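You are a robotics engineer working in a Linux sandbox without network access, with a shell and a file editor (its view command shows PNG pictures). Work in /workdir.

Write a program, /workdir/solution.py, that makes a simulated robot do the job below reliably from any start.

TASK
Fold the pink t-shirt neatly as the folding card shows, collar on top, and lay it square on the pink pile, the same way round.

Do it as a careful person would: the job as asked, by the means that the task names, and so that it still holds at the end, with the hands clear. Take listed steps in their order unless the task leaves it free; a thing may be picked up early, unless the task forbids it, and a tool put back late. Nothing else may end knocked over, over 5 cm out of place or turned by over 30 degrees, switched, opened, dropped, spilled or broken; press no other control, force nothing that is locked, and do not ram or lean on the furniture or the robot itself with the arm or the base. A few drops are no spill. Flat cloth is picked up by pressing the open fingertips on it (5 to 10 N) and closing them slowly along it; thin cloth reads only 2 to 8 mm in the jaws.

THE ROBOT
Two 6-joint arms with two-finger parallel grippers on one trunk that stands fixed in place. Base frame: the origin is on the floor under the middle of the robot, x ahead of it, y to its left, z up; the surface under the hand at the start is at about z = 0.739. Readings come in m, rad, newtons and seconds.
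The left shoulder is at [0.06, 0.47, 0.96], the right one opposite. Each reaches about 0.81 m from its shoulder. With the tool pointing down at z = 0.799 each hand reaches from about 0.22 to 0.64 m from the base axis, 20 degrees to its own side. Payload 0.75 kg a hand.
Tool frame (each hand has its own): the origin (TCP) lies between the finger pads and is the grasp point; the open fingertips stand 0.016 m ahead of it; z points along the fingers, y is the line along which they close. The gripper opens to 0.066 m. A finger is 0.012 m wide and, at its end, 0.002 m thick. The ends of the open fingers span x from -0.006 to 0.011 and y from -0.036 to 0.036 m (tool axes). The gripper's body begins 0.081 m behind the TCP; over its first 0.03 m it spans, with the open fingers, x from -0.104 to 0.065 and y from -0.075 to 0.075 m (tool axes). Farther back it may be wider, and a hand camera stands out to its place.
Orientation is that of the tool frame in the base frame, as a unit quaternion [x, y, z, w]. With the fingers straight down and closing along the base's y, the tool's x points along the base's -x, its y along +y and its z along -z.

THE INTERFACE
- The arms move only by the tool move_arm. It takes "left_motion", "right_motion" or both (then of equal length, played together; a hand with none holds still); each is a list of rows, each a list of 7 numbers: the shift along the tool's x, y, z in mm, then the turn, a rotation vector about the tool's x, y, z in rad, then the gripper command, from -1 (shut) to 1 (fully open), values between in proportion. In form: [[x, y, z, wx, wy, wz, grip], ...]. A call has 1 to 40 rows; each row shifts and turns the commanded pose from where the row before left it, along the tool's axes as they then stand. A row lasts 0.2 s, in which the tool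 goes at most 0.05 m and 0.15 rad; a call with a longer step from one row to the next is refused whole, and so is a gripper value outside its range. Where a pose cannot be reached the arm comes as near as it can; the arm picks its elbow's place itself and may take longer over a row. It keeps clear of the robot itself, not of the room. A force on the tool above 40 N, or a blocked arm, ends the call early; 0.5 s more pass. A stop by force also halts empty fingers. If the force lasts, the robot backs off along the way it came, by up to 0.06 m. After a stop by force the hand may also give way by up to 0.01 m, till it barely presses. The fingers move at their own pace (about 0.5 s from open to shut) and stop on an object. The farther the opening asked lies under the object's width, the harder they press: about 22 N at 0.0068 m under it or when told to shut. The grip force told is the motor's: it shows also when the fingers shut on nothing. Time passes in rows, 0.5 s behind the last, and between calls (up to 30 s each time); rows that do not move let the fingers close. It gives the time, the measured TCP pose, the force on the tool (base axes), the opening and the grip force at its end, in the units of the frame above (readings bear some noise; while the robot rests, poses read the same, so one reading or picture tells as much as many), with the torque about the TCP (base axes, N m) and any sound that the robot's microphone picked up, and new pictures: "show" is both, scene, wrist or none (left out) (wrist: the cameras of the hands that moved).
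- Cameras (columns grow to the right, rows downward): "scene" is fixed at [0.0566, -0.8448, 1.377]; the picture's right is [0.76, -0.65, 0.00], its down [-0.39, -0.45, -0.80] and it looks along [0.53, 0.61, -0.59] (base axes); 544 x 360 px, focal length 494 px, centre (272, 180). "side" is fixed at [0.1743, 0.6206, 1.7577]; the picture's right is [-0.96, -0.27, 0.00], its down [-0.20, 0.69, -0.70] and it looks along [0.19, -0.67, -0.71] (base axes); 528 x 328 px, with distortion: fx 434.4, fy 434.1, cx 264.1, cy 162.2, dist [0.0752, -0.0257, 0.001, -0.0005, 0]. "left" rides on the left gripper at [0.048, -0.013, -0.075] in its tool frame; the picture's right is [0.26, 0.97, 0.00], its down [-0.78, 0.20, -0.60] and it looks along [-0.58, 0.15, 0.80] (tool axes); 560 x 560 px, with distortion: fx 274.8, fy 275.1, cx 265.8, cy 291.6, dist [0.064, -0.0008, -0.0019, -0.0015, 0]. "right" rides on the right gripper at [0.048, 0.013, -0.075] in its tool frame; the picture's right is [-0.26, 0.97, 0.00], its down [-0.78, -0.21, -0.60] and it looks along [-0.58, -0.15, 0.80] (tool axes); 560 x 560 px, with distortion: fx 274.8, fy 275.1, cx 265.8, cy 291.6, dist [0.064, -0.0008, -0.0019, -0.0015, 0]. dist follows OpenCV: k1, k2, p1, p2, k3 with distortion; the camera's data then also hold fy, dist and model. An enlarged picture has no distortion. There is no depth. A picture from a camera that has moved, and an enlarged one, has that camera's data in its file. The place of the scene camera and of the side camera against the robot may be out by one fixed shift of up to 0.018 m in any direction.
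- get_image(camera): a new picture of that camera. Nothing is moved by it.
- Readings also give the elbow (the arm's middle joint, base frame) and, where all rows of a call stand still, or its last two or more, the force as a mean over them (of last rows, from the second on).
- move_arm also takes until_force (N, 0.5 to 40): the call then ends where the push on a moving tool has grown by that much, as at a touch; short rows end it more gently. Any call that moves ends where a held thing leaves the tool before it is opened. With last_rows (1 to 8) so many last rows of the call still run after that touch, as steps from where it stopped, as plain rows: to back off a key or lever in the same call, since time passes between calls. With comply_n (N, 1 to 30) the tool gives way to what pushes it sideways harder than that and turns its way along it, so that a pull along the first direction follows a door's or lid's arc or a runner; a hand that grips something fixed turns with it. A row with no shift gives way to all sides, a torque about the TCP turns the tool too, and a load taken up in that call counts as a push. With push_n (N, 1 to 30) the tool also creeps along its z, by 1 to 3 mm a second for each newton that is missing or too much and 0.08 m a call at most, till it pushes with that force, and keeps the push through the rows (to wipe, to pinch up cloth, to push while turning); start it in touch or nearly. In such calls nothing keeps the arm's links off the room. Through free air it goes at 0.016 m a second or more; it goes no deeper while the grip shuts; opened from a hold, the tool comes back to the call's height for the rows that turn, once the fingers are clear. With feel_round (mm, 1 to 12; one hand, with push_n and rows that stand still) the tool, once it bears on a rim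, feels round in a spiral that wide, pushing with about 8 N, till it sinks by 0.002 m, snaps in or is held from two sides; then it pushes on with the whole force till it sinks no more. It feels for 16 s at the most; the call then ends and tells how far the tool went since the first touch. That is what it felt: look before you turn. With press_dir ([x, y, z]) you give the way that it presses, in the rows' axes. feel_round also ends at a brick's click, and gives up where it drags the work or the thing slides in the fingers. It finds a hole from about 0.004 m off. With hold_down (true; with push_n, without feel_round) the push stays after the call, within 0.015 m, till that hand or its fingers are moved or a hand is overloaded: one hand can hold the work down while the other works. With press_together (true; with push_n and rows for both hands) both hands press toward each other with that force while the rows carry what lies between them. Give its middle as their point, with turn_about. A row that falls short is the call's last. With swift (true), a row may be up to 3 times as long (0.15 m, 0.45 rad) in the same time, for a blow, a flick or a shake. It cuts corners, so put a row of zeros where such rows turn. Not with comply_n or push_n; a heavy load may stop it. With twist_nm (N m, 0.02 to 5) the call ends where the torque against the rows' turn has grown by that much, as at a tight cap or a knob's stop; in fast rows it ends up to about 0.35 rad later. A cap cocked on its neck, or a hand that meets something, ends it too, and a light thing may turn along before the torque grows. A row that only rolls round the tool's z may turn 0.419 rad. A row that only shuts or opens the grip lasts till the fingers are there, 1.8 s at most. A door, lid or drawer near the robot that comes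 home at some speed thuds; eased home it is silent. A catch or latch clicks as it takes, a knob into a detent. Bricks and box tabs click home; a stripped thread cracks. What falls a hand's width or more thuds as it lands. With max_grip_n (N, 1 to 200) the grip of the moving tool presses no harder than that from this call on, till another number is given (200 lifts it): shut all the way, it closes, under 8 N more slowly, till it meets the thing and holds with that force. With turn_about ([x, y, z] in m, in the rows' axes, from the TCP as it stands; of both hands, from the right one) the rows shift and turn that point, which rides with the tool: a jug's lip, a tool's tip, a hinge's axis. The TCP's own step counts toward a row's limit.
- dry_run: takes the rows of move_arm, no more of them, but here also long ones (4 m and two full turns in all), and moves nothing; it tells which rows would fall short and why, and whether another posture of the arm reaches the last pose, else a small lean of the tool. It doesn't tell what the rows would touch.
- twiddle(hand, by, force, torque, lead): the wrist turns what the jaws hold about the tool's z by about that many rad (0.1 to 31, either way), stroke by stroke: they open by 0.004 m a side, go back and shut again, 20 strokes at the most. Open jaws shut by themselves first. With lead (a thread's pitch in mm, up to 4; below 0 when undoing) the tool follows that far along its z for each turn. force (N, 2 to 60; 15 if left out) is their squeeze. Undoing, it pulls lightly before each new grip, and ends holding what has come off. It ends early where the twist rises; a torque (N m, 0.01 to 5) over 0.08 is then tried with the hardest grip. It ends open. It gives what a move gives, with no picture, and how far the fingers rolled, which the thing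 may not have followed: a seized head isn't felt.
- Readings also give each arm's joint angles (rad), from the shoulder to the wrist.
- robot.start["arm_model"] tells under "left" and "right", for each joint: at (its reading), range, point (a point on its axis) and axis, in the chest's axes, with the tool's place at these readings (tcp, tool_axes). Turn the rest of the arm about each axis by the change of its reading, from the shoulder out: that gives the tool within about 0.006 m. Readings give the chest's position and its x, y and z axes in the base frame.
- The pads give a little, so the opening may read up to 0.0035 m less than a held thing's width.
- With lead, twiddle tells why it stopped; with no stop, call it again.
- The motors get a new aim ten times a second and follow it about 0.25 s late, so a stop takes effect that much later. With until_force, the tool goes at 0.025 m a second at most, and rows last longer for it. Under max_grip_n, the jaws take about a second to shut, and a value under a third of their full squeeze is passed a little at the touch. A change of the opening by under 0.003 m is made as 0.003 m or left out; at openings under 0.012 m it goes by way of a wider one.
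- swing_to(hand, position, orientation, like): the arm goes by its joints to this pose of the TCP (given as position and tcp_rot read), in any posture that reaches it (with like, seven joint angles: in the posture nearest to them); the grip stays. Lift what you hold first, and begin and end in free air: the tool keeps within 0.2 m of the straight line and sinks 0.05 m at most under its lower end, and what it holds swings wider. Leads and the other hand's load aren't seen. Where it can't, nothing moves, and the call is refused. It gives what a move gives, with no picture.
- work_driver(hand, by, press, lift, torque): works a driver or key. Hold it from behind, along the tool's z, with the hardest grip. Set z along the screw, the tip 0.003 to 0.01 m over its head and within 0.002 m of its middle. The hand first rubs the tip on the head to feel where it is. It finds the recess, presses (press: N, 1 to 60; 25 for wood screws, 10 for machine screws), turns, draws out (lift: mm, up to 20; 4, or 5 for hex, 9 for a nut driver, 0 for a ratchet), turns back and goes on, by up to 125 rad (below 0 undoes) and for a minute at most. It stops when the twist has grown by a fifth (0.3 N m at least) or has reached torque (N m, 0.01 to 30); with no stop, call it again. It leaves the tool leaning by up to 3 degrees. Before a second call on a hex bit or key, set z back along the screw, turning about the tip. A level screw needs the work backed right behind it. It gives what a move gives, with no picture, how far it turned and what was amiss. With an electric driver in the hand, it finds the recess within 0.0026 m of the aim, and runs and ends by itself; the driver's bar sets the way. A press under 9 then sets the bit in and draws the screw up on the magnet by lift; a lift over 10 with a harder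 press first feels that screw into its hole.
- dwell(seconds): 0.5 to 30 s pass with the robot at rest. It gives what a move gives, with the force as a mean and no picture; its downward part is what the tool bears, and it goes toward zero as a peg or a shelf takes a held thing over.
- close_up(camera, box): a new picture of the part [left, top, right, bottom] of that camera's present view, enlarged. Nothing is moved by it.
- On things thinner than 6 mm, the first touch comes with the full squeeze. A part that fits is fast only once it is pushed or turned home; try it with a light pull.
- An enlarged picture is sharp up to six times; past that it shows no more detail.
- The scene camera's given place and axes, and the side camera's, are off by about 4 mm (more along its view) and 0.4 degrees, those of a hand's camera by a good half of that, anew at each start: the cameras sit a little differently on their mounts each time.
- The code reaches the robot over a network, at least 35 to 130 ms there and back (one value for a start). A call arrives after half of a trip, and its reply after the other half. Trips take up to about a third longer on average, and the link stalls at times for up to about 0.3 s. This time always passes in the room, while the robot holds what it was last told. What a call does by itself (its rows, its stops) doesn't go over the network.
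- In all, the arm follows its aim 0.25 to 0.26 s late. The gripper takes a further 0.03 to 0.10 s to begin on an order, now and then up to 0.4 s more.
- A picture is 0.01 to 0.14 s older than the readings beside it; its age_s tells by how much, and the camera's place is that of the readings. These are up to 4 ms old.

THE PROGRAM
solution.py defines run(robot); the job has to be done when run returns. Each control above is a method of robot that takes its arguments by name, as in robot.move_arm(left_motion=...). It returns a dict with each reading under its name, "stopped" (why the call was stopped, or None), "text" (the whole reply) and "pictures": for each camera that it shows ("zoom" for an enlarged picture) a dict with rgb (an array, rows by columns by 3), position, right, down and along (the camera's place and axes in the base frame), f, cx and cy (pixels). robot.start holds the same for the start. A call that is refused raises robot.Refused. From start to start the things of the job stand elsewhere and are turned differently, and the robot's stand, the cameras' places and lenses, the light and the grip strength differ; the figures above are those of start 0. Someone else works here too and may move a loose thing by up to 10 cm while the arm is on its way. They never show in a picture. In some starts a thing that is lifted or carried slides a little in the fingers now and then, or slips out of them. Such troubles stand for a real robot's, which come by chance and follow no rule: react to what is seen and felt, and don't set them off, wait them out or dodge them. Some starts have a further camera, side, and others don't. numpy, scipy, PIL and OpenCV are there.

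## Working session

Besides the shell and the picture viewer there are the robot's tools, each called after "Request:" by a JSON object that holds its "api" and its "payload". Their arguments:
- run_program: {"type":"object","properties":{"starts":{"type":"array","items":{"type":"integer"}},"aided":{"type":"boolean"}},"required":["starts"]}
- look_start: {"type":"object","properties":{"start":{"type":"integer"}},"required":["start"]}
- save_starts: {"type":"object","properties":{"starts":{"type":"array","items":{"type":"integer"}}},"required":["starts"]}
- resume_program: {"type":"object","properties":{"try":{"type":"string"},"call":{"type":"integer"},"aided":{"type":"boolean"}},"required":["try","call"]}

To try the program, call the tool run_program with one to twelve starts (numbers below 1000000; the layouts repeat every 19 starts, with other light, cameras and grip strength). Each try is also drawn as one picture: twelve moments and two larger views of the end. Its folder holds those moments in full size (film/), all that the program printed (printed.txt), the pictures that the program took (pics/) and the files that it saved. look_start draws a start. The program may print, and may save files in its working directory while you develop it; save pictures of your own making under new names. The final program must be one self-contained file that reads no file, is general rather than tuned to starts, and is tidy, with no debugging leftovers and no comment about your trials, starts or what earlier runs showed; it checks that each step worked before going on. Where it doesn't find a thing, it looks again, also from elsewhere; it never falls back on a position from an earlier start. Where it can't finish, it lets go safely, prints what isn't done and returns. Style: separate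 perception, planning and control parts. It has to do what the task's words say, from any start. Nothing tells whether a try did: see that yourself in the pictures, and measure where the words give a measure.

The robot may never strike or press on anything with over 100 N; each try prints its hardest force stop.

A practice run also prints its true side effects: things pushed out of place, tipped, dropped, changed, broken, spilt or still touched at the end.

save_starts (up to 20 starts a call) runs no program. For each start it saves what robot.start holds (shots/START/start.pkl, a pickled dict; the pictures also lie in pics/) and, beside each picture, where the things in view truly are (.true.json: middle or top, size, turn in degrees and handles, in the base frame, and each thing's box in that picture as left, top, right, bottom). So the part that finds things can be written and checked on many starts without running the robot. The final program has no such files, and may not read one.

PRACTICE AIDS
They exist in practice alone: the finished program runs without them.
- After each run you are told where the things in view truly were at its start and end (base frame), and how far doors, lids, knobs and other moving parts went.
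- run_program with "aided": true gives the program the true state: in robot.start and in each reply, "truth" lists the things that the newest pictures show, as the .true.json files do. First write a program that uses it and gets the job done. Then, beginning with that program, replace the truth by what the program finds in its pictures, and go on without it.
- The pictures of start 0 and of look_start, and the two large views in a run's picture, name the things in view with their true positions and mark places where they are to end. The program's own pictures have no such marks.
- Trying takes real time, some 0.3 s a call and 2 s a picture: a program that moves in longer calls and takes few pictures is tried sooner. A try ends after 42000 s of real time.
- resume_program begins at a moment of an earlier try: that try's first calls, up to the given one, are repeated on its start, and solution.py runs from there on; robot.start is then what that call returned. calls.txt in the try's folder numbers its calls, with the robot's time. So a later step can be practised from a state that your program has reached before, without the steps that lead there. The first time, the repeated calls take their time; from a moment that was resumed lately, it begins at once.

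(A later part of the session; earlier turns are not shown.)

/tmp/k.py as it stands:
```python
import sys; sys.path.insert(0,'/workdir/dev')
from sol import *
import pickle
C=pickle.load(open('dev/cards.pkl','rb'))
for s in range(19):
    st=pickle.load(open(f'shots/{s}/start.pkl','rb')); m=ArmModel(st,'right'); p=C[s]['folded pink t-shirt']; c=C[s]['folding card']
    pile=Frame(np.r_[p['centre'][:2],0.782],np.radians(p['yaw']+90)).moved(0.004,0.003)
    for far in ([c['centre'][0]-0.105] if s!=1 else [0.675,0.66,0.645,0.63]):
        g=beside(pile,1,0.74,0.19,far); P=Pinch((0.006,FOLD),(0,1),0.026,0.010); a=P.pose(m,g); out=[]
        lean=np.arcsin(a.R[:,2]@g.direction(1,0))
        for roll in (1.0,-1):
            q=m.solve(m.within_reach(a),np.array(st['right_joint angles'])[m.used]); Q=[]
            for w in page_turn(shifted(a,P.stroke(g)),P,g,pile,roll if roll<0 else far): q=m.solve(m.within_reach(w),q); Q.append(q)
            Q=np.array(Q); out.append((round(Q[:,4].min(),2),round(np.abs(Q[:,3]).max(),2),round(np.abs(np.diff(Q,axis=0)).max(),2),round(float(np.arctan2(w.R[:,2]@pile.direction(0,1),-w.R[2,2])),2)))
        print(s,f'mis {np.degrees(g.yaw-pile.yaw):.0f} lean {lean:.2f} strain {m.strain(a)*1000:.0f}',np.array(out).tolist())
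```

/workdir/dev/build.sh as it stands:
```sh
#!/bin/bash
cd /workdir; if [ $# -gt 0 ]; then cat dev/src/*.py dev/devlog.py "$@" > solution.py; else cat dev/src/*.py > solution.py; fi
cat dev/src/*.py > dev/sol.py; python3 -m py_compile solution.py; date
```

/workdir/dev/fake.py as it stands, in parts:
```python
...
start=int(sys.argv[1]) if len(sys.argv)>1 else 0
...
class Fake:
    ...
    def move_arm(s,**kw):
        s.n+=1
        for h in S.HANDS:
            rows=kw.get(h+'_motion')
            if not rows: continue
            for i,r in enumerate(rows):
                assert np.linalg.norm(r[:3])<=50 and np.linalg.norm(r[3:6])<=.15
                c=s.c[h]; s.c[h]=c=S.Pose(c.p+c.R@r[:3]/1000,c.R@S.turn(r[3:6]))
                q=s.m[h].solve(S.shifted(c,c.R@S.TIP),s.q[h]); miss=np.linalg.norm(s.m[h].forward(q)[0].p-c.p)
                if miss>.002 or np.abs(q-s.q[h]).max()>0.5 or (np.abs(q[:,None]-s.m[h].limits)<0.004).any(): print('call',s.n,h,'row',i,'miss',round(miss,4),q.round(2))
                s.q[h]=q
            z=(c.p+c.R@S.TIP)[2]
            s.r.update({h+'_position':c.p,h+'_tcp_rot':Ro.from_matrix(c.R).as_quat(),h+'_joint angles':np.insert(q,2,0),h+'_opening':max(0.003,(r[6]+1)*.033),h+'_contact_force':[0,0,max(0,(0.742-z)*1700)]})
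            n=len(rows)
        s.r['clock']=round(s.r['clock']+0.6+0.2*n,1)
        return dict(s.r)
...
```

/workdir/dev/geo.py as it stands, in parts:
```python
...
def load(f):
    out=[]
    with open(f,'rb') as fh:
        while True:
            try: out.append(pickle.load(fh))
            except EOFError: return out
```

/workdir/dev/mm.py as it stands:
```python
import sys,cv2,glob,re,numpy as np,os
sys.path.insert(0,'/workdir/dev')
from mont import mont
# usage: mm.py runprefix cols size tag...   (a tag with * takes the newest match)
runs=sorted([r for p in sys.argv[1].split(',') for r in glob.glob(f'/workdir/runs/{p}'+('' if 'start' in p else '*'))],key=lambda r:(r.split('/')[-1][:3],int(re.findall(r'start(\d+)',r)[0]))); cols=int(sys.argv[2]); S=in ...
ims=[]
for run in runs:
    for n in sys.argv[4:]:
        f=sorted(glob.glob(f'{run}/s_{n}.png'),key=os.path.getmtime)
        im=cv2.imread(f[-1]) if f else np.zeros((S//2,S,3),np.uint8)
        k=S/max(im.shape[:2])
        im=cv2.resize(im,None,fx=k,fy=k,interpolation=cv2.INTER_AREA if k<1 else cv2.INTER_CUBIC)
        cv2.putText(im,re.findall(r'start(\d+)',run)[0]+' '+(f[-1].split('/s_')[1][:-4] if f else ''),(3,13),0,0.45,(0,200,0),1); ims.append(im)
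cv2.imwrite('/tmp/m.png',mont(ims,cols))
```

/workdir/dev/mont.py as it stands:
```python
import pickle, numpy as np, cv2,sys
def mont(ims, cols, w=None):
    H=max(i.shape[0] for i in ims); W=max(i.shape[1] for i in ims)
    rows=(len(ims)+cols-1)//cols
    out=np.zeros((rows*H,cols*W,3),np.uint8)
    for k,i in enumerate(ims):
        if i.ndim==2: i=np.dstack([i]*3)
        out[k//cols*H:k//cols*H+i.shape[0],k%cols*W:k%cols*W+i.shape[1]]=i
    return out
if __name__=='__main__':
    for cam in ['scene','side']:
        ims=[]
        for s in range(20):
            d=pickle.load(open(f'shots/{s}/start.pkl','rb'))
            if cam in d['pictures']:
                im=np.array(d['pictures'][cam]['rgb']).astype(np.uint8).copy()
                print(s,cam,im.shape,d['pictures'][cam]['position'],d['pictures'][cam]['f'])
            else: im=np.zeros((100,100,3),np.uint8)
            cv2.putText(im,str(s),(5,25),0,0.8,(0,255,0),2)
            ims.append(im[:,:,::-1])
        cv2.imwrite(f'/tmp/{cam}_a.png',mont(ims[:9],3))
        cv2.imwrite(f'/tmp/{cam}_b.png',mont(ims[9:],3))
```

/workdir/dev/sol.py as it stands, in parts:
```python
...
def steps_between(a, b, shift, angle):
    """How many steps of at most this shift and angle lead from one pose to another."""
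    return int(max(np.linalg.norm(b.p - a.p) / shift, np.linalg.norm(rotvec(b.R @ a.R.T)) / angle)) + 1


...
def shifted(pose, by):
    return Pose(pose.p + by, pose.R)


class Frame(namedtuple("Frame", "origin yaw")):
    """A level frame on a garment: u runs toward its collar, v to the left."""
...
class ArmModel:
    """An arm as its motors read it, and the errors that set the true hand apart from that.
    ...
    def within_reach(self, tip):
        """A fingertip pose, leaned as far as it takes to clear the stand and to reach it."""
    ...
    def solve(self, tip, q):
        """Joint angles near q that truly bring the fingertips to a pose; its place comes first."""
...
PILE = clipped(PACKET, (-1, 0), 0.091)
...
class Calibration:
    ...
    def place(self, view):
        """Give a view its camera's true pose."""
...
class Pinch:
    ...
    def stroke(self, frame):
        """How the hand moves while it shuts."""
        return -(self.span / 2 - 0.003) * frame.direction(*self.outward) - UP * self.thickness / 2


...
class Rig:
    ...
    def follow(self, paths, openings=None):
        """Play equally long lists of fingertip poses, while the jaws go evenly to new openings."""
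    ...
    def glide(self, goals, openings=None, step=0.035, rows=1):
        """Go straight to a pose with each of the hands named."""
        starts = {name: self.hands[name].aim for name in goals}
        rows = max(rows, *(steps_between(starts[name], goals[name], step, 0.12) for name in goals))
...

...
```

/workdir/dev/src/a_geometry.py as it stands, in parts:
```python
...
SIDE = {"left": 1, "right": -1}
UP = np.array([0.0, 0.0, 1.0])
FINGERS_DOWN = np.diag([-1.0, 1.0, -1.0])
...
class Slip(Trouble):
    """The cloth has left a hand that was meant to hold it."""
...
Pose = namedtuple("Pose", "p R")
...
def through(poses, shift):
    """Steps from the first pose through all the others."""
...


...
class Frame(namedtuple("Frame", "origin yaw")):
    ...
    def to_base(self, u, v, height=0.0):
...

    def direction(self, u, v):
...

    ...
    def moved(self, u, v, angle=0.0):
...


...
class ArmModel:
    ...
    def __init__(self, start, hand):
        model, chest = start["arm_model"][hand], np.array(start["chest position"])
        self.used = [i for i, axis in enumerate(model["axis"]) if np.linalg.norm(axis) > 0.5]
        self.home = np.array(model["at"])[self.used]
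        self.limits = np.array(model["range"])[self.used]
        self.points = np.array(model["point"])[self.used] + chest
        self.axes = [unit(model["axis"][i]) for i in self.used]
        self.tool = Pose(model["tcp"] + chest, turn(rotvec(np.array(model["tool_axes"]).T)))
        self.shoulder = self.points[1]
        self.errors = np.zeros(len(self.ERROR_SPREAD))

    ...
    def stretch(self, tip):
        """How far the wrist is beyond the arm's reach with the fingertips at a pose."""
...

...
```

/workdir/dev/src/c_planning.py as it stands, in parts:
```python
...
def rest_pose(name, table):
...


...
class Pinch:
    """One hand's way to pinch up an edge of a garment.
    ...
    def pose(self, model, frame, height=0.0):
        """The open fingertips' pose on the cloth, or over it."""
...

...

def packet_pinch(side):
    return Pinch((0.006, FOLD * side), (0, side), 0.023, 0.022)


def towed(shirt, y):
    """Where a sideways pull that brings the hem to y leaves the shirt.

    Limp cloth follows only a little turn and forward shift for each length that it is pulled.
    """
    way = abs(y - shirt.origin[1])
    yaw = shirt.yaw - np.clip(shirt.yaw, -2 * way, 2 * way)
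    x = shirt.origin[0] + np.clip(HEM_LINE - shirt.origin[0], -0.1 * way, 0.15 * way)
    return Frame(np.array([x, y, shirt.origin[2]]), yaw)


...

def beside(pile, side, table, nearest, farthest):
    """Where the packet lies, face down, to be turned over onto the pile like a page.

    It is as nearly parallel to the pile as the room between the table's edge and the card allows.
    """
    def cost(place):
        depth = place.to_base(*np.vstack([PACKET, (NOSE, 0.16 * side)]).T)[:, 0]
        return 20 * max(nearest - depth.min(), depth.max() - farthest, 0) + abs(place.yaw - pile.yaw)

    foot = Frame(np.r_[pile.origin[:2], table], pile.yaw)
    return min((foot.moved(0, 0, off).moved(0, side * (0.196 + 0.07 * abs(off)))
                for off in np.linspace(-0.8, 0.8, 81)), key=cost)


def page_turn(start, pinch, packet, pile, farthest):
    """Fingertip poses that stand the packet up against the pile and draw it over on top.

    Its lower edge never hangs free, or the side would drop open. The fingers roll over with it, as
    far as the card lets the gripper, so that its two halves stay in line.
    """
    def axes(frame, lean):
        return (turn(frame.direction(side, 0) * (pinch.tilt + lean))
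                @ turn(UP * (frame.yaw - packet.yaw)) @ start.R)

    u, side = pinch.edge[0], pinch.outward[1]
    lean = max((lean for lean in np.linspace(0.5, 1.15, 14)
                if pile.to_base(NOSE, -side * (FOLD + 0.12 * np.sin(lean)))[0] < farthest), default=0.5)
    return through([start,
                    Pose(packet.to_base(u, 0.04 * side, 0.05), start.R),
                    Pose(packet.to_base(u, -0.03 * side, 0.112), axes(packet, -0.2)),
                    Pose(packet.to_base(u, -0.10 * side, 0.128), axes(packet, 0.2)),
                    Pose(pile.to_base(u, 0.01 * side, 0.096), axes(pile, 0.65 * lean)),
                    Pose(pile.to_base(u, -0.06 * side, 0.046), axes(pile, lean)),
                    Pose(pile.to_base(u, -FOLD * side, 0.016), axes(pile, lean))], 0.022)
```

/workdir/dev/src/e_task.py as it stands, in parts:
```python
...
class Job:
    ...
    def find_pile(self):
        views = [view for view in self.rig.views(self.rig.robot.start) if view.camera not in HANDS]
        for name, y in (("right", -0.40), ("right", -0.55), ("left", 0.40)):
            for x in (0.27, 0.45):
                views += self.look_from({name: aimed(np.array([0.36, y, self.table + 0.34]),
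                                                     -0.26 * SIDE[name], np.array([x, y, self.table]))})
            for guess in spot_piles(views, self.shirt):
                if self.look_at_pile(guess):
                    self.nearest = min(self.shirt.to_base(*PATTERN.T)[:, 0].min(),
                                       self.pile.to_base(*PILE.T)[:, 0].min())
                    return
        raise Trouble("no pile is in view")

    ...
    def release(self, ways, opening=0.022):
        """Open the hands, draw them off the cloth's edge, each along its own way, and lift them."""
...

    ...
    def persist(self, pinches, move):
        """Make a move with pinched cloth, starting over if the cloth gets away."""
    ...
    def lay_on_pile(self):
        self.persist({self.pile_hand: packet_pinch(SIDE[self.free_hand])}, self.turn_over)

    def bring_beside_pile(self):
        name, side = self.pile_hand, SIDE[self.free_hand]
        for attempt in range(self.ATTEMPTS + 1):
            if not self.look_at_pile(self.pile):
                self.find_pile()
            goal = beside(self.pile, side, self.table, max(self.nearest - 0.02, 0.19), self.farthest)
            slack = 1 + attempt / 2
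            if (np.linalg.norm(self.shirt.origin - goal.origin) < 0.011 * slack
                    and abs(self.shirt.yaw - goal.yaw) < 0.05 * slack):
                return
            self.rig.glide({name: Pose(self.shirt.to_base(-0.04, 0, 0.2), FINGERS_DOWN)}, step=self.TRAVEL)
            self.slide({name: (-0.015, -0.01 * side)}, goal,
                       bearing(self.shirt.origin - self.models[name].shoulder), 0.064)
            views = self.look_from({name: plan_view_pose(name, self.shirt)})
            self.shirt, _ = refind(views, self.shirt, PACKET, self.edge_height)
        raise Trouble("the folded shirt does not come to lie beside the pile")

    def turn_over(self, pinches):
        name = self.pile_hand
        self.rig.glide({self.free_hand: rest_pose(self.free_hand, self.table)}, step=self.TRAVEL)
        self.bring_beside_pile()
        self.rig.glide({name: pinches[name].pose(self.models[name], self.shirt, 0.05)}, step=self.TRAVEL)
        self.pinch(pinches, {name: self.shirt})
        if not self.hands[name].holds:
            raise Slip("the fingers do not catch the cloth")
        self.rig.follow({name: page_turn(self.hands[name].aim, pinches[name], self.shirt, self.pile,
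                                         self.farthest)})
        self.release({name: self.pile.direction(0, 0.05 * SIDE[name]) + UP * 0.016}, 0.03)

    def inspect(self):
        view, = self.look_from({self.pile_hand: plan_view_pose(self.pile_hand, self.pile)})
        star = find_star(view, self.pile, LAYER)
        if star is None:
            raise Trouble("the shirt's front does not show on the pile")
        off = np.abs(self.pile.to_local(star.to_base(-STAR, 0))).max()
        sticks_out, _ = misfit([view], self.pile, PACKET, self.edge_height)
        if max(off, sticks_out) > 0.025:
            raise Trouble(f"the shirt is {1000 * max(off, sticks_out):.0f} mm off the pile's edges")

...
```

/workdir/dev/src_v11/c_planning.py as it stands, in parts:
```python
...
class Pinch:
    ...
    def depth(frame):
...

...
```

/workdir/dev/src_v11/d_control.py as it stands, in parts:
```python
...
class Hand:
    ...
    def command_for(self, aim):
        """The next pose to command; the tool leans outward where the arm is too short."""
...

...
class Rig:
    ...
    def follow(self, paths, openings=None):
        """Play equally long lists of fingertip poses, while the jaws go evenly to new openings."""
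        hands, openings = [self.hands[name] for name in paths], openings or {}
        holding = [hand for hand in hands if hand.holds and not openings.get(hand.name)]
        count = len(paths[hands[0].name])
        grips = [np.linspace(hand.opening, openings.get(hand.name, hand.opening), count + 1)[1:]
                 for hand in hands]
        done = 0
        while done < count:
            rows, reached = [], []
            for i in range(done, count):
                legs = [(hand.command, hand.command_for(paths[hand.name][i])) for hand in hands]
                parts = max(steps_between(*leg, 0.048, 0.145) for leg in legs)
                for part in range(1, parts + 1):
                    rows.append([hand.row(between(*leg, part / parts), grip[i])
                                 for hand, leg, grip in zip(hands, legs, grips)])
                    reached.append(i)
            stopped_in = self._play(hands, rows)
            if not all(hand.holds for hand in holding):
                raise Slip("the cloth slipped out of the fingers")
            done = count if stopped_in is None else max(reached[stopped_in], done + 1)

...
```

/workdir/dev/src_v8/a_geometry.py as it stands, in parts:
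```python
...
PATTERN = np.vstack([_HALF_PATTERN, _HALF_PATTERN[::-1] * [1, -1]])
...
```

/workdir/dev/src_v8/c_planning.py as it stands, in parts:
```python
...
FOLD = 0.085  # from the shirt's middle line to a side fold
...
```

```bash
cd /workdir && cat > dev/sub.py <<'E'
def sub(p,*pairs):
    p='/workdir/dev/src/'+p; s=open(p).read()
    for a,b in pairs:
        if isinstance(a,tuple): i=s.index(a[0]); j=s.index(a[1],i) if a[1] else len(s); s=s[:i]+b+s[j:]
        else: assert a in s,a; s=s.replace(a,b)
    open(p,'w').write(s)
E
python3 - <<'E'
import sys; sys.path.insert(0,'dev')
from sub import sub
sub('a_geometry.py',('''        self.points = np.array(model["point"])''','''        self.limits[4, 0] = self.WRIST_BEND
        self.points = np.array(model["point"])'''),('    STAND = ','    WRIST_BEND = 0.35  # a straighter wrist would spin the forearm round\n    STAND = '))
sub('c_planning.py',
(('def packet_pinch','def towed'),'''def packet_pinch(side, deeper=0.0):
    return Pinch((0.006, FOLD * side), (0, side), 0.026 + deeper, 0.010 + deeper / 2)


'''),
('def beside(pile, side, table, nearest, farthest):','def beside(pile, side, model, table, nearest, farthest):'),
("""    It is as nearly parallel to the pile as the room between the table's edge and the card allows.""","""    It is as nearly parallel to the pile as the table's edge, the card and the arm's reach allow."""),
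('''        return 20 * max(nearest - depth.min(), depth.max() - farthest, 0) + abs(place.yaw - pile.yaw)
''','''        stretch = model.stretch(Pose(place.to_base(0, FOLD * side), FINGERS_DOWN)) - 0.035
        return 20 * max(nearest - depth.min(), depth.max() - farthest, stretch, 0) + abs(place.yaw - pile.yaw)
'''),
('''    return through([start,''','''    end = pile.moved(u + 0.04 * side * (packet.yaw - pile.yaw), -pinch.held[1] - 0.024 * side)
    return through([start,'''),
('Pose(pile.to_base(u, -0.06 * side, 0.046)','Pose(end.to_base(0, 0.025 * side, 0.046)'),('Pose(pile.to_base(u, -FOLD * side, 0.016)','Pose(end.to_base(0, 0, 0.016)'),
('Pose(pile.to_base(u, 0.01 * side, 0.096)','Pose(end.to_base(0, 0.095 * side, 0.096)'))
sub('e_task.py',
('goal = beside(self.pile, side, self.table, max(self.nearest - 0.02, 0.19), self.farthest)','goal = beside(self.pile, side, self.models[name], self.table, self.nearest, self.farthest)'),
(('                    self.nearest = min(','                    return\n'),'''                    lying = np.vstack([self.shirt.to_base(*PATTERN.T), self.pile.to_base(*PILE.T)])
                    self.nearest = max(lying[:, 0].min() - 0.02, 0.19)
'''),
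(('    def turn_over','    def inspect'),'''    def take_packet(self):
        """Pinch all layers of the folded shirt at the side away from the pile."""
        name, side = self.pile_hand, SIDE[self.free_hand]
        for deeper, enough in ((0, 0.0048), (0.006, 0.004), (0.012, 0.003)):
            pinch = packet_pinch(side, deeper)
            self.rig.glide({name: pinch.pose(self.models[name], self.shirt, 0.05)}, step=self.TRAVEL)
            self.pinch({name: pinch}, {name: self.shirt})
            if self.hands[name].read_opening > enough:
                return pinch
            self.release({name: self.shirt.direction(0, 0.03 * side)}, 0.03)
        raise Slip("the fingers do not catch the cloth")

    def turn_over(self):
        name = self.pile_hand
        self.rig.glide({self.free_hand: rest_pose(self.free_hand, self.table)}, step=self.TRAVEL)
        self.bring_beside_pile()
        pinch = self.take_packet()
        self.rig.follow({name: page_turn(self.hands[name].aim, pinch, self.shirt, self.pile, self.farthest)})
        self.release({name: self.pile.direction(0, 0.05 * SIDE[name]) + UP * 0.016}, 0.03)

'''),
('self.persist({self.pile_hand: packet_pinch(SIDE[self.free_hand])}, self.turn_over)','self.persist({self.pile_hand: packet_pinch(SIDE[self.free_hand])}, lambda _: self.turn_over())'))
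E
dev/build.sh dev/hooks.py; sed -i 's/beside(pile,1,0.74/beside(pile,1,m,0.74/; s/\[0.675,0.66,0.645,0.63\]/[0.675]/' /tmp/k.py; python3 /tmp/k.py | grep "^\(1\|5\|12\|17\) "; for s in 1 5 11 12 17; do echo "-- $s"; python3 dev/fake.py $s 2>&1 | grep -v "^call [67] " | tail -12; done
```

```text
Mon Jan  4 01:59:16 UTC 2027
1 mis 10 lean 0.60 strain 0 [[0.36, 2.22, 1.18, 1.15], [0.36, 2.38, 1.92, 0.5]]
5 mis 3 lean 0.34 strain 0 [[0.36, 1.82, 0.56, 1.15], [0.36, 1.62, 0.45, 0.5]]
12 mis 0 lean 0.34 strain 0 [[0.41, 1.59, 0.42, 1.15], [0.43, 1.27, 0.28, 0.5]]
17 mis 0 lean 0.28 strain 0 [[0.43, 1.58, 0.42, 1.15], [0.45, 1.25, 0.28, 0.5]]
-- 1
call 48 right OFF [0.624 0.012 0.745] [0.615 0.006 0.739]
Not done: lay the shirt on the pile, collar on top; have it neat and square with the pile. Reason: the fingers do not catch the cloth.
clock 282.0 moves 157
-- 5
call 49 right row 3 miss 0.0066 [0.72 1.21 0.8  0.   0.36 0.72]
Not done: lay the shirt on the pile, collar on top; have it neat and square with the pile. Reason: the fingers do not catch the cloth.
clock 295.8 moves 174
-- 11
Not done: lay the shirt on the pile, collar on top; have it neat and square with the pile. Reason: the fingers do not catch the cloth.
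clock 280.8 moves 174
-- 12
Not done: lay the shirt on the pile, collar on top; have it neat and square with the pile. Reason: the fingers do not catch the cloth.
clock 272.4 moves 159
-- 17
call 55 right row 1 miss 0.0028 [0.56 1.21 0.75 0.39 0.36 2.09]
Not done: lay the shirt on the pile, collar on top; have it neat and square with the pile. Reason: the fingers do not catch the cloth.
clock 277.8 moves 159
```

```bash
cd /workdir && python3 - <<'E'
import sys; sys.path.insert(0,'dev')
from sub import sub
sub('a_geometry.py',('''        self.limits[4, 0] = self.WRIST_BEND
''',''),('    WRIST_BEND = 0.35  # a straighter wrist would spin the forearm round\n',''))
sub('c_planning.py',('FINGERS_DOWN)) - 0.035','FINGERS_DOWN)) - 0.027'))
E
sed -i 's/max(0.003,(r\[6\]+1)/max(0.006,(r[6]+1)/' dev/fake.py; dev/build.sh dev/hooks.py; cat > /tmp/k1.py <<'E'
import sys; sys.path.insert(0,'/workdir/dev')
from sol import *
import pickle
np.set_printoptions(precision=2,suppress=True)
C=pickle.load(open('dev/cards.pkl','rb')); s=1
st=pickle.load(open(f'shots/{s}/start.pkl','rb')); m=ArmModel(st,'right'); p=C[s]['folded pink t-shirt']; c=C[s]['folding card']
pile=Frame(np.r_[p['centre'][:2],0.782],np.radians(p['yaw']+90)).moved(0.004,0.003)
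g=beside(pile,1,m,0.74,0.19,0.675); P=packet_pinch(1); a=P.pose(m,g); print(np.degrees(g.yaw-pile.yaw))
q=m.solve(m.within_reach(a),np.array(st['right_joint angles'])[m.used])
for w in page_turn(shifted(a,P.stroke(g)),P,g,pile,0.675)[::2]: q=m.solve(m.within_reach(w),q); print(w.p,w.R[:,2],q)
E
python3 /tmp/k1.py
```

```text
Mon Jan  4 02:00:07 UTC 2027
13.750987083139757
[ 0.54 -0.11  0.76] [ 0.46 -0.28 -0.84] [ 0.84  1.05  0.93 -0.62  1.14  1.11]
[ 0.53 -0.13  0.79] [ 0.46 -0.28 -0.84] [ 0.82  0.94  1.03 -0.62  1.14  1.1 ]
[ 0.53 -0.15  0.81] [ 0.46 -0.26 -0.85] [ 0.78  0.8   1.21 -0.62  1.06  1.1 ]
[ 0.53 -0.18  0.84] [ 0.46 -0.23 -0.86] [ 0.74  0.67  1.36 -0.61  1.    1.08]
[ 0.53 -0.21  0.86] [ 0.47 -0.13 -0.87] [ 0.66  0.52  1.55 -0.56  0.83  1.06]
[ 0.52 -0.25  0.86] [ 0.49  0.04 -0.87] [ 0.53  0.38  1.77 -0.4   0.57  0.94]
[ 0.52 -0.29  0.87] [ 0.52  0.2  -0.83] [ 0.38  0.28  1.94 -0.03  0.33  0.62]
[ 0.52 -0.33  0.87] [ 0.58  0.32 -0.75] [ 0.21  0.22  2.09  0.98  0.23 -0.32]
[ 0.52 -0.37  0.88] [ 0.65  0.41 -0.64] [ 0.03  0.22  2.18  1.71  0.4  -0.99]
[ 0.51 -0.4   0.85] [ 0.69  0.52 -0.51] [-0.15  0.34  2.27  1.96  0.73 -1.32]
[ 0.5  -0.44  0.83] [ 0.71  0.6  -0.36] [-0.33  0.53  2.27  1.96  1.05 -1.44]
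[ 0.49 -0.46  0.8 ] [ 0.71  0.6  -0.36] [-0.41  0.64  2.24  1.92  1.1  -1.52]
```

```bash
cd /workdir && python3 - <<'E'
import sys; sys.path.insert(0,'dev')
from sub import sub
sub('d_control.py',('''                legs = [(hand.command, hand.command_for(paths[hand.name][i])) for hand in hands]
                parts = max(steps_between(*leg, 0.048, 0.145) for leg in legs)
''','''                before = np.array([hand.aim_q for hand in hands])
                legs = [(hand.command, hand.command_for(paths[hand.name][i])) for hand in hands]
                joint_turn = np.abs([hand.aim_q for hand in hands] - before).max()
                parts = max(int(joint_turn / 0.3) + 1, *(steps_between(*leg, 0.048, 0.145) for leg in legs))
'''))
E
dev/build.sh dev/hooks.py; for s in 1 5 11 12 17; do echo "-- $s"; python3 dev/fake.py $s 2>&1 | grep -v "^call [67] " | tail -12; done
```

```text
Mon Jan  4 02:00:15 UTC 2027
-- 1
Done: the shirt is folded and lies square on the pile.
clock 188.4 moves 90
-- 5
Done: the shirt is folded and lies square on the pile.
clock 190.2 moves 93
-- 11
Done: the shirt is folded and lies square on the pile.
clock 173.8 moves 89
-- 12
Done: the shirt is folded and lies square on the pile.
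clock 171.8 moves 82
-- 17
Done: the shirt is folded and lies square on the pile.
clock 177.4 moves 84
```

Request:
{"api": "run_program", "payload": {"starts": [0,1,2,5,6,8,9,10,11,12,14,15], "aided": true}}

```text
start 0: the program ran to its end; ended at 186 s after 134 calls; force stops 0; side effects: none; picture: runs/020_start0/film.png
truly, at the start (base frame, m): pink t-shirt middle [0.481, 0.065, 0.742], its own corners (two of the hem, then the upper outer ends) [[0.246, -0.031, 0.741], [0.32, 0.261, 0.742], [0.636, 0.263, 0.742], [0.523, -0.183, 0.742]], the middle of its top edge [0.656, 0.02, 0.741], 100% lying open; folded pink t-shirt middle [0.414, -0.42, 0.77], turned -107.0 degrees; folded pink t-shirt middle [0.418, -0.417, 0.749], turned -109.0 degrees
truly, at the end (base frame, m): pink t-shirt middle [0.404, -0.421, 0.794], its own corners (two of the hem, then the upper outer ends) [[0.516, -0.404, 0.791], [0.47, -0.492, 0.783], [0.439, -0.384, 0.793], [0.407, -0.449, 0.789]], the middle of its top edge [0.497, -0.448, 0.788], 28% lying open; folded pink t-shirt middle [0.414, -0.42, 0.77], turned -107.0 degrees; folded pink t-shirt middle [0.418, -0.417, 0.749], turned -109.0 degrees
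Done: the shirt is folded and lies square on the pile.

start 1: the program ran to its end; ended at 217 s after 148 calls; force stops 0; side effects: none; picture: runs/020_start1/film.png
truly, at the start (base frame, m): pink t-shirt middle [0.425, 0.074, 0.743], its own corners (two of the hem, then the upper outer ends) [[0.234, -0.094, 0.742], [0.208, 0.206, 0.743], [0.506, 0.312, 0.744], [0.546, -0.147, 0.744]], the middle of its top edge [0.604, 0.09, 0.742], 100% lying open; folded pink t-shirt middle [0.5, -0.379, 0.771], turned -109.0 degrees; folded pink t-shirt middle [0.502, -0.377, 0.751], turned -111.0 degrees
truly, at the end (base frame, m): pink t-shirt middle [0.484, -0.377, 0.794], its own corners (two of the hem, then the upper outer ends) [[0.597, -0.348, 0.79], [0.573, -0.433, 0.795], [0.51, -0.338, 0.791], [0.487, -0.424, 0.801]], the middle of its top edge [0.579, -0.377, 0.79], 28% lying open; folded pink t-shirt middle [0.5, -0.379, 0.771], turned -109.0 degrees; folded pink t-shirt middle [0.502, -0.377, 0.751], turned -112.0 degrees
Done: the shirt is folded and lies square on the pile.

start 2: the program ran to its end; ended at 230 s after 157 calls; force stops 0; side effects: none; picture: runs/020_start2/film.png
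truly, at the start (base frame, m): pink t-shirt middle [0.454, -0.11, 0.748], its own corners (two of the hem, then the upper outer ends) [[0.257, -0.27, 0.747], [0.242, 0.03, 0.748], [0.544, 0.125, 0.749], [0.567, -0.335, 0.749]], the middle of its top edge [0.634, -0.101, 0.747], 100% lying open; folded pink t-shirt middle [0.327, -0.517, 0.776], turned -87.0 degrees; folded pink t-shirt middle [0.332, -0.508, 0.756], turned -89.0 degrees
truly, at the end (base frame, m): pink t-shirt middle [0.321, -0.521, 0.799], its own corners (two of the hem, then the upper outer ends) [[0.415, -0.454, 0.787], [0.414, -0.579, 0.792], [0.344, -0.493, 0.792], [0.342, -0.552, 0.803]], the middle of its top edge [0.415, -0.508, 0.791], 30% lying open; folded pink t-shirt middle [0.328, -0.528, 0.776], turned -86.0 degrees; folded pink t-shirt middle [0.333, -0.513, 0.756], turned -89.0 degrees
Done: the shirt is folded and lies square on the pile.

start 5: the program ran to its end; ended at 213 s after 147 calls; force stops 0; side effects: none; picture: runs/020_start5/film.png
truly, at the start (base frame, m): pink t-shirt middle [0.413, 0.034, 0.743], its own corners (two of the hem, then the upper outer ends) [[0.199, -0.103, 0.742], [0.219, 0.197, 0.743], [0.529, 0.257, 0.743], [0.499, -0.203, 0.743]], the middle of its top edge [0.593, 0.022, 0.742], 100% lying open; folded pink t-shirt middle [0.406, -0.392, 0.771], turned -115.0 degrees; folded pink t-shirt middle [0.408, -0.391, 0.75], turned -118.0 degrees; folding card middle [0.724, -0.333, 0.873], turned -100.0 degrees
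truly, at the end (base frame, m): pink t-shirt middle [0.391, -0.384, 0.793], its own corners (two of the hem, then the upper outer ends) [[0.504, -0.376, 0.791], [0.459, -0.46, 0.792], [0.434, -0.364, 0.792], [0.387, -0.432, 0.798]], the middle of its top edge [0.481, -0.42, 0.788], 28% lying open; folded pink t-shirt middle [0.403, -0.403, 0.771], turned -114.0 degrees; folded pink t-shirt middle [0.407, -0.395, 0.75], turned -117.0 degrees
Done: the shirt is folded and lies square on the pile.

start 6: the program ran to its end; ended at 204 s after 147 calls; force stops 0; side effects: none; picture: runs/020_start6/film.png
truly, at the start (base frame, m): pink t-shirt middle [0.411, 0.066, 0.746], its own corners (two of the hem, then the upper outer ends) [[0.225, -0.107, 0.745], [0.19, 0.192, 0.746], [0.484, 0.307, 0.746], [0.538, -0.151, 0.746]], the middle of its top edge [0.59, 0.087, 0.745], 100% lying open; folded pink t-shirt middle [0.38, -0.455, 0.774], turned -99.0 degrees; folded pink t-shirt middle [0.385, -0.451, 0.753], turned -101.0 degrees; folding card middle [0.636, -0.406, 0.876], turned -87.0 degrees
truly, at the end (base frame, m): pink t-shirt middle [0.37, -0.455, 0.797], its own corners (two of the hem, then the upper outer ends) [[0.478, -0.433, 0.795], [0.441, -0.52, 0.785], [0.404, -0.42, 0.795], [0.376, -0.494, 0.795]], the middle of its top edge [0.466, -0.472, 0.793], 28% lying open; folded pink t-shirt middle [0.38, -0.455, 0.774], turned -99.0 degrees; folded pink t-shirt middle [0.385, -0.451, 0.753], turned -101.0 degrees; folding card middle [0.642, -0.412, 0.876], turned -89.0 degrees
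Done: the shirt is folded and lies square on the pile.

start 8: the program ran to its end; ended at 201 s after 138 calls; force stops 0; side effects: none; picture: runs/020_start8/film.png
truly, at the start (base frame, m): pink t-shirt middle [0.471, 0.095, 0.747], its own corners (two of the hem, then the upper outer ends) [[0.258, -0.044, 0.746], [0.275, 0.257, 0.747], [0.585, 0.319, 0.747], [0.559, -0.141, 0.748]], the middle of its top edge [0.651, 0.084, 0.746], 100% lying open; folded pink t-shirt middle [0.409, -0.335, 0.775], turned -98.0 degrees; folded pink t-shirt middle [0.414, -0.331, 0.754], turned -101.0 degrees
truly, at the end (base frame, m): pink t-shirt middle [0.4, -0.34, 0.799], its own corners (two of the hem, then the upper outer ends) [[0.5, -0.316, 0.793], [0.477, -0.402, 0.789], [0.428, -0.292, 0.796], [0.414, -0.368, 0.796]], the middle of its top edge [0.497, -0.352, 0.789], 29% lying open; folded pink t-shirt middle [0.409, -0.336, 0.775], turned -98.0 degrees; folded pink t-shirt middle [0.414, -0.332, 0.754], turned -101.0 degrees
Done: the shirt is folded and lies square on the pile.

start 9: the program ran to its end; ended at 212 s after 141 calls; force stops 0; side effects: none; picture: runs/020_start9/film.png
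truly, at the start (base frame, m): pink t-shirt middle [0.426, -0.003, 0.738], its own corners (two of the hem, then the upper outer ends) [[0.238, -0.174, 0.738], [0.206, 0.125, 0.739], [0.502, 0.237, 0.739], [0.551, -0.221, 0.739]], the middle of its top edge [0.605, 0.016, 0.738], 100% lying open; folded pink t-shirt middle [0.409, -0.4, 0.767], turned -87.0 degrees; folded pink t-shirt middle [0.414, -0.395, 0.746], turned -89.0 degrees; folding card middle [0.701, -0.404, 0.869], turned -87.0 degrees
truly, at the end (base frame, m): pink t-shirt middle [0.4, -0.404, 0.79], its own corners (two of the hem, then the upper outer ends) [[0.489, -0.342, 0.785], [0.492, -0.454, 0.779], [0.419, -0.366, 0.783], [0.419, -0.439, 0.792]], the middle of its top edge [0.495, -0.396, 0.781], 29% lying open; folded pink t-shirt middle [0.409, -0.4, 0.767], turned -87.0 degrees; folded pink t-shirt middle [0.414, -0.395, 0.746], turned -89.0 degrees
Done: the shirt is folded and lies square on the pile.

start 10: the program ran to its end; ended at 214 s after 146 calls; force stops 0; side effects: none; picture: runs/020_start10/film.png
truly, at the start (base frame, m): pink t-shirt middle [0.406, 0.042, 0.751], its own corners (two of the hem, then the upper outer ends) [[0.203, -0.111, 0.751], [0.199, 0.19, 0.752], [0.504, 0.274, 0.752], [0.51, -0.187, 0.752]], the middle of its top edge [0.586, 0.045, 0.751], 100% lying open; folded pink t-shirt middle [0.379, -0.407, 0.78], turned -87.0 degrees; folded pink t-shirt middle [0.385, -0.401, 0.759], turned -90.0 degrees
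truly, at the end (base frame, m): pink t-shirt middle [0.371, -0.408, 0.802], its own corners (two of the hem, then the upper outer ends) [[0.469, -0.346, 0.797], [0.461, -0.448, 0.795], [0.391, -0.37, 0.798], [0.391, -0.443, 0.805]], the middle of its top edge [0.465, -0.399, 0.798], 29% lying open; folded pink t-shirt middle [0.379, -0.408, 0.78], turned -87.0 degrees; folded pink t-shirt middle [0.385, -0.402, 0.759], turned -90.0 degrees
Done: the shirt is folded and lies square on the pile.

start 11: the program ran to its end; ended at 186 s after 135 calls; force stops 0; side effects: none; picture: runs/020_start11/film.png
truly, at the start (base frame, m): pink t-shirt middle [0.418, 0.121, 0.744], its own corners (two of the hem, then the upper outer ends) [[0.237, -0.058, 0.743], [0.194, 0.24, 0.744], [0.485, 0.363, 0.744], [0.551, -0.093, 0.744]], the middle of its top edge [0.597, 0.146, 0.743], 100% lying open; folded pink t-shirt middle [0.374, -0.339, 0.772], turned -59.0 degrees; folded pink t-shirt middle [0.374, -0.332, 0.751], turned -61.0 degrees
truly, at the end (base frame, m): pink t-shirt middle [0.359, -0.341, 0.794], its own corners (two of the hem, then the upper outer ends) [[0.427, -0.265, 0.794], [0.455, -0.34, 0.79], [0.366, -0.292, 0.791], [0.394, -0.366, 0.796]], the middle of its top edge [0.443, -0.29, 0.789], 29% lying open; folded pink t-shirt middle [0.374, -0.339, 0.772], turned -59.0 degrees; folded pink t-shirt middle [0.374, -0.332, 0.751], turned -61.0 degrees; folding card middle [0.664, -0.391, 0.874], turned -90.0 degrees
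Done: the shirt is folded and lies square on the pile.

start 12: the program ran to its end; ended at 215 s after 145 calls; force stops 0; side effects: none; picture: runs/020_start12/film.png
truly, at the start (base frame, m): pink t-shirt middle [0.465, 0.091, 0.747], its own corners (two of the hem, then the upper outer ends) [[0.286, -0.089, 0.747], [0.239, 0.208, 0.748], [0.529, 0.334, 0.748], [0.601, -0.121, 0.748]], the middle of its top edge [0.643, 0.119, 0.747], 100% lying open; folded pink t-shirt middle [0.405, -0.286, 0.776], turned -89.0 degrees; folded pink t-shirt middle [0.41, -0.281, 0.755], turned -92.0 degrees
truly, at the end (base frame, m): pink t-shirt middle [0.387, -0.289, 0.798], its own corners (two of the hem, then the upper outer ends) [[0.49, -0.228, 0.795], [0.48, -0.326, 0.798], [0.415, -0.245, 0.795], [0.388, -0.331, 0.799]], the middle of its top edge [0.484, -0.279, 0.793], 27% lying open; folded pink t-shirt middle [0.405, -0.286, 0.776], turned -89.0 degrees; folded pink t-shirt middle [0.41, -0.281, 0.755], turned -92.0 degrees
Done: the shirt is folded and lies square on the pile.

start 14: the program ran to its end; ended at 207 s after 147 calls; force stops 0; side effects: none; picture: runs/020_start14/film.png
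truly, at the start (base frame, m): pink t-shirt middle [0.431, -0.045, 0.736], its own corners (two of the hem, then the upper outer ends) [[0.232, -0.204, 0.736], [0.22, 0.097, 0.736], [0.522, 0.189, 0.737], [0.541, -0.271, 0.737]], the middle of its top edge [0.611, -0.038, 0.735], 100% lying open; folded pink t-shirt middle [0.388, -0.437, 0.764], turned -74.0 degrees; folded pink t-shirt middle [0.391, -0.427, 0.744], turned -76.0 degrees
truly, at the end (base frame, m): pink t-shirt middle [0.382, -0.441, 0.788], its own corners (two of the hem, then the upper outer ends) [[0.466, -0.369, 0.781], [0.481, -0.465, 0.781], [0.397, -0.397, 0.787], [0.416, -0.467, 0.79]], the middle of its top edge [0.472, -0.409, 0.782], 28% lying open; folded pink t-shirt middle [0.388, -0.438, 0.764], turned -74.0 degrees; folded pink t-shirt middle [0.392, -0.428, 0.744], turned -76.0 degrees
Done: the shirt is folded and lies square on the pile.

start 15: the program ran to its end; ended at 236 s after 159 calls; force stops 0; side effects: none; picture: runs/020_start15/film.png
truly, at the start (base frame, m): pink t-shirt middle [0.415, -0.084, 0.736], its own corners (two of the hem, then the upper outer ends) [[0.203, -0.225, 0.736], [0.217, 0.076, 0.736], [0.527, 0.141, 0.737], [0.505, -0.319, 0.737]], the middle of its top edge [0.595, -0.092, 0.736], 100% lying open; folded pink t-shirt middle [0.409, -0.549, 0.764], turned -123.0 degrees; folded pink t-shirt middle [0.41, -0.544, 0.744], turned -125.0 degrees
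truly, at the end (base frame, m): pink t-shirt middle [0.395, -0.542, 0.787], its own corners (two of the hem, then the upper outer ends) [[0.503, -0.54, 0.783], [0.442, -0.631, 0.777], [0.432, -0.525, 0.78], [0.399, -0.578, 0.788]], the middle of its top edge [0.477, -0.588, 0.776], 30% lying open; folded pink t-shirt middle [0.409, -0.549, 0.764], turned -123.0 degrees; folded pink t-shirt middle [0.41, -0.544, 0.744], turned -125.0 degrees
Done: the shirt is folded and lies square on the pile.
```

```bash
cd /workdir; python3 dev/mm.py 020 6 300 'P?' E1 El; for s in 0 1 2 5 6 8 9 10 11 12 14 15; do echo -n "$s "; grep "^E1" runs/020_start$s/dev.txt | sed 's/E1 //; s/, /,/g' | tr '\n' ' '; echo; done; grep -c "TROUBLE\|PUTBACK\|STOP" runs/020*/dev.txt | grep -v ":0"
```

```text
0 star [-0.  2.] 2.1 [17. 22.] true [[-90,-83],[76,-87],[80,83],[-89,74]] ([[93,45],[75,-52],[13,42],[2,-30],[88,-3]],42) 
1 star [-14.   9.] 16.2 [22. 16.] true [[-68,-105],[89,-60],[66,99],[-115,60]] ([[82,61],[87,-27],[-4,42],[2,-47],[74,28]],43) 
2 star [-1.  4.] 6.2 [23. 24.] true [[-88,96],[-85,-84],[74,-75],[87,97]] ([[92,68],[82,-57],[18,34],[12,-25],[88,14]],43) 
5 star [-9.  7.] 4.6 [ 8. 14.] true [[-103,-68],[69,-69],[69,102],[-103,91]] ([[81,66],[74,-29],[12,48],[-3,-33],[78,16]],33) 
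6 star [-2.  3.] 0.1 [13. 22.] true [[-95,-78],[72,-87],[82,82],[-88,89]] ([[93,37],[70,-55],[18,38],[2,-39],[88,-3]],40) 
8 star [1. 2.] 5.6 [21. 24.] true [[-91,-85],[72,-90],[84,82],[-91,74]] ([[87,32],[77,-56],[13,46],[9,-31],[89,-4]],44) 
9 star [-0.  5.] 4.9 [16. 22.] true [[-96,83],[-76,-96],[75,-87],[82,85]] ([[83,54],[80,-58],[12,33],[8,-39],[86,-1]],49) 
10 star [-4.  4.] 3.5 [14. 18.] true [[-91,89],[-85,-92],[80,-79],[88,87]] ([[93,57],[80,-44],[14,37],[10,-36],[86,4]],33) 
11 star [-5. 14.] -1.0 [16. 18.] true [[-94,94],[-99,-77],[71,-79],[80,91]] ([[84,36],[69,-43],[17,44],[3,-33],[84,6]],35) 
12 star [-12.   4.] 4.7 [13. 10.] true [[-97,79],[-96,-84],[64,-89],[78,85]] ([[86,57],[74,-41],[11,41],[-18,-45],[79,6]],39) 
14 star [-2.  6.] 4.2 [12. 22.] true [[-92,82],[-85,-90],[80,-79],[90,85]] ([[94,45],[82,-52],[20,37],[19,-36],[89,5]],37) 
15 star [-5.  3.] 5.7 [18. 18.] true [[-91,-98],[76,-81],[75,90],[-97,84]] ([[74,59],[72,-51],[6,33],[7,-30],[78,4]],37) 
```

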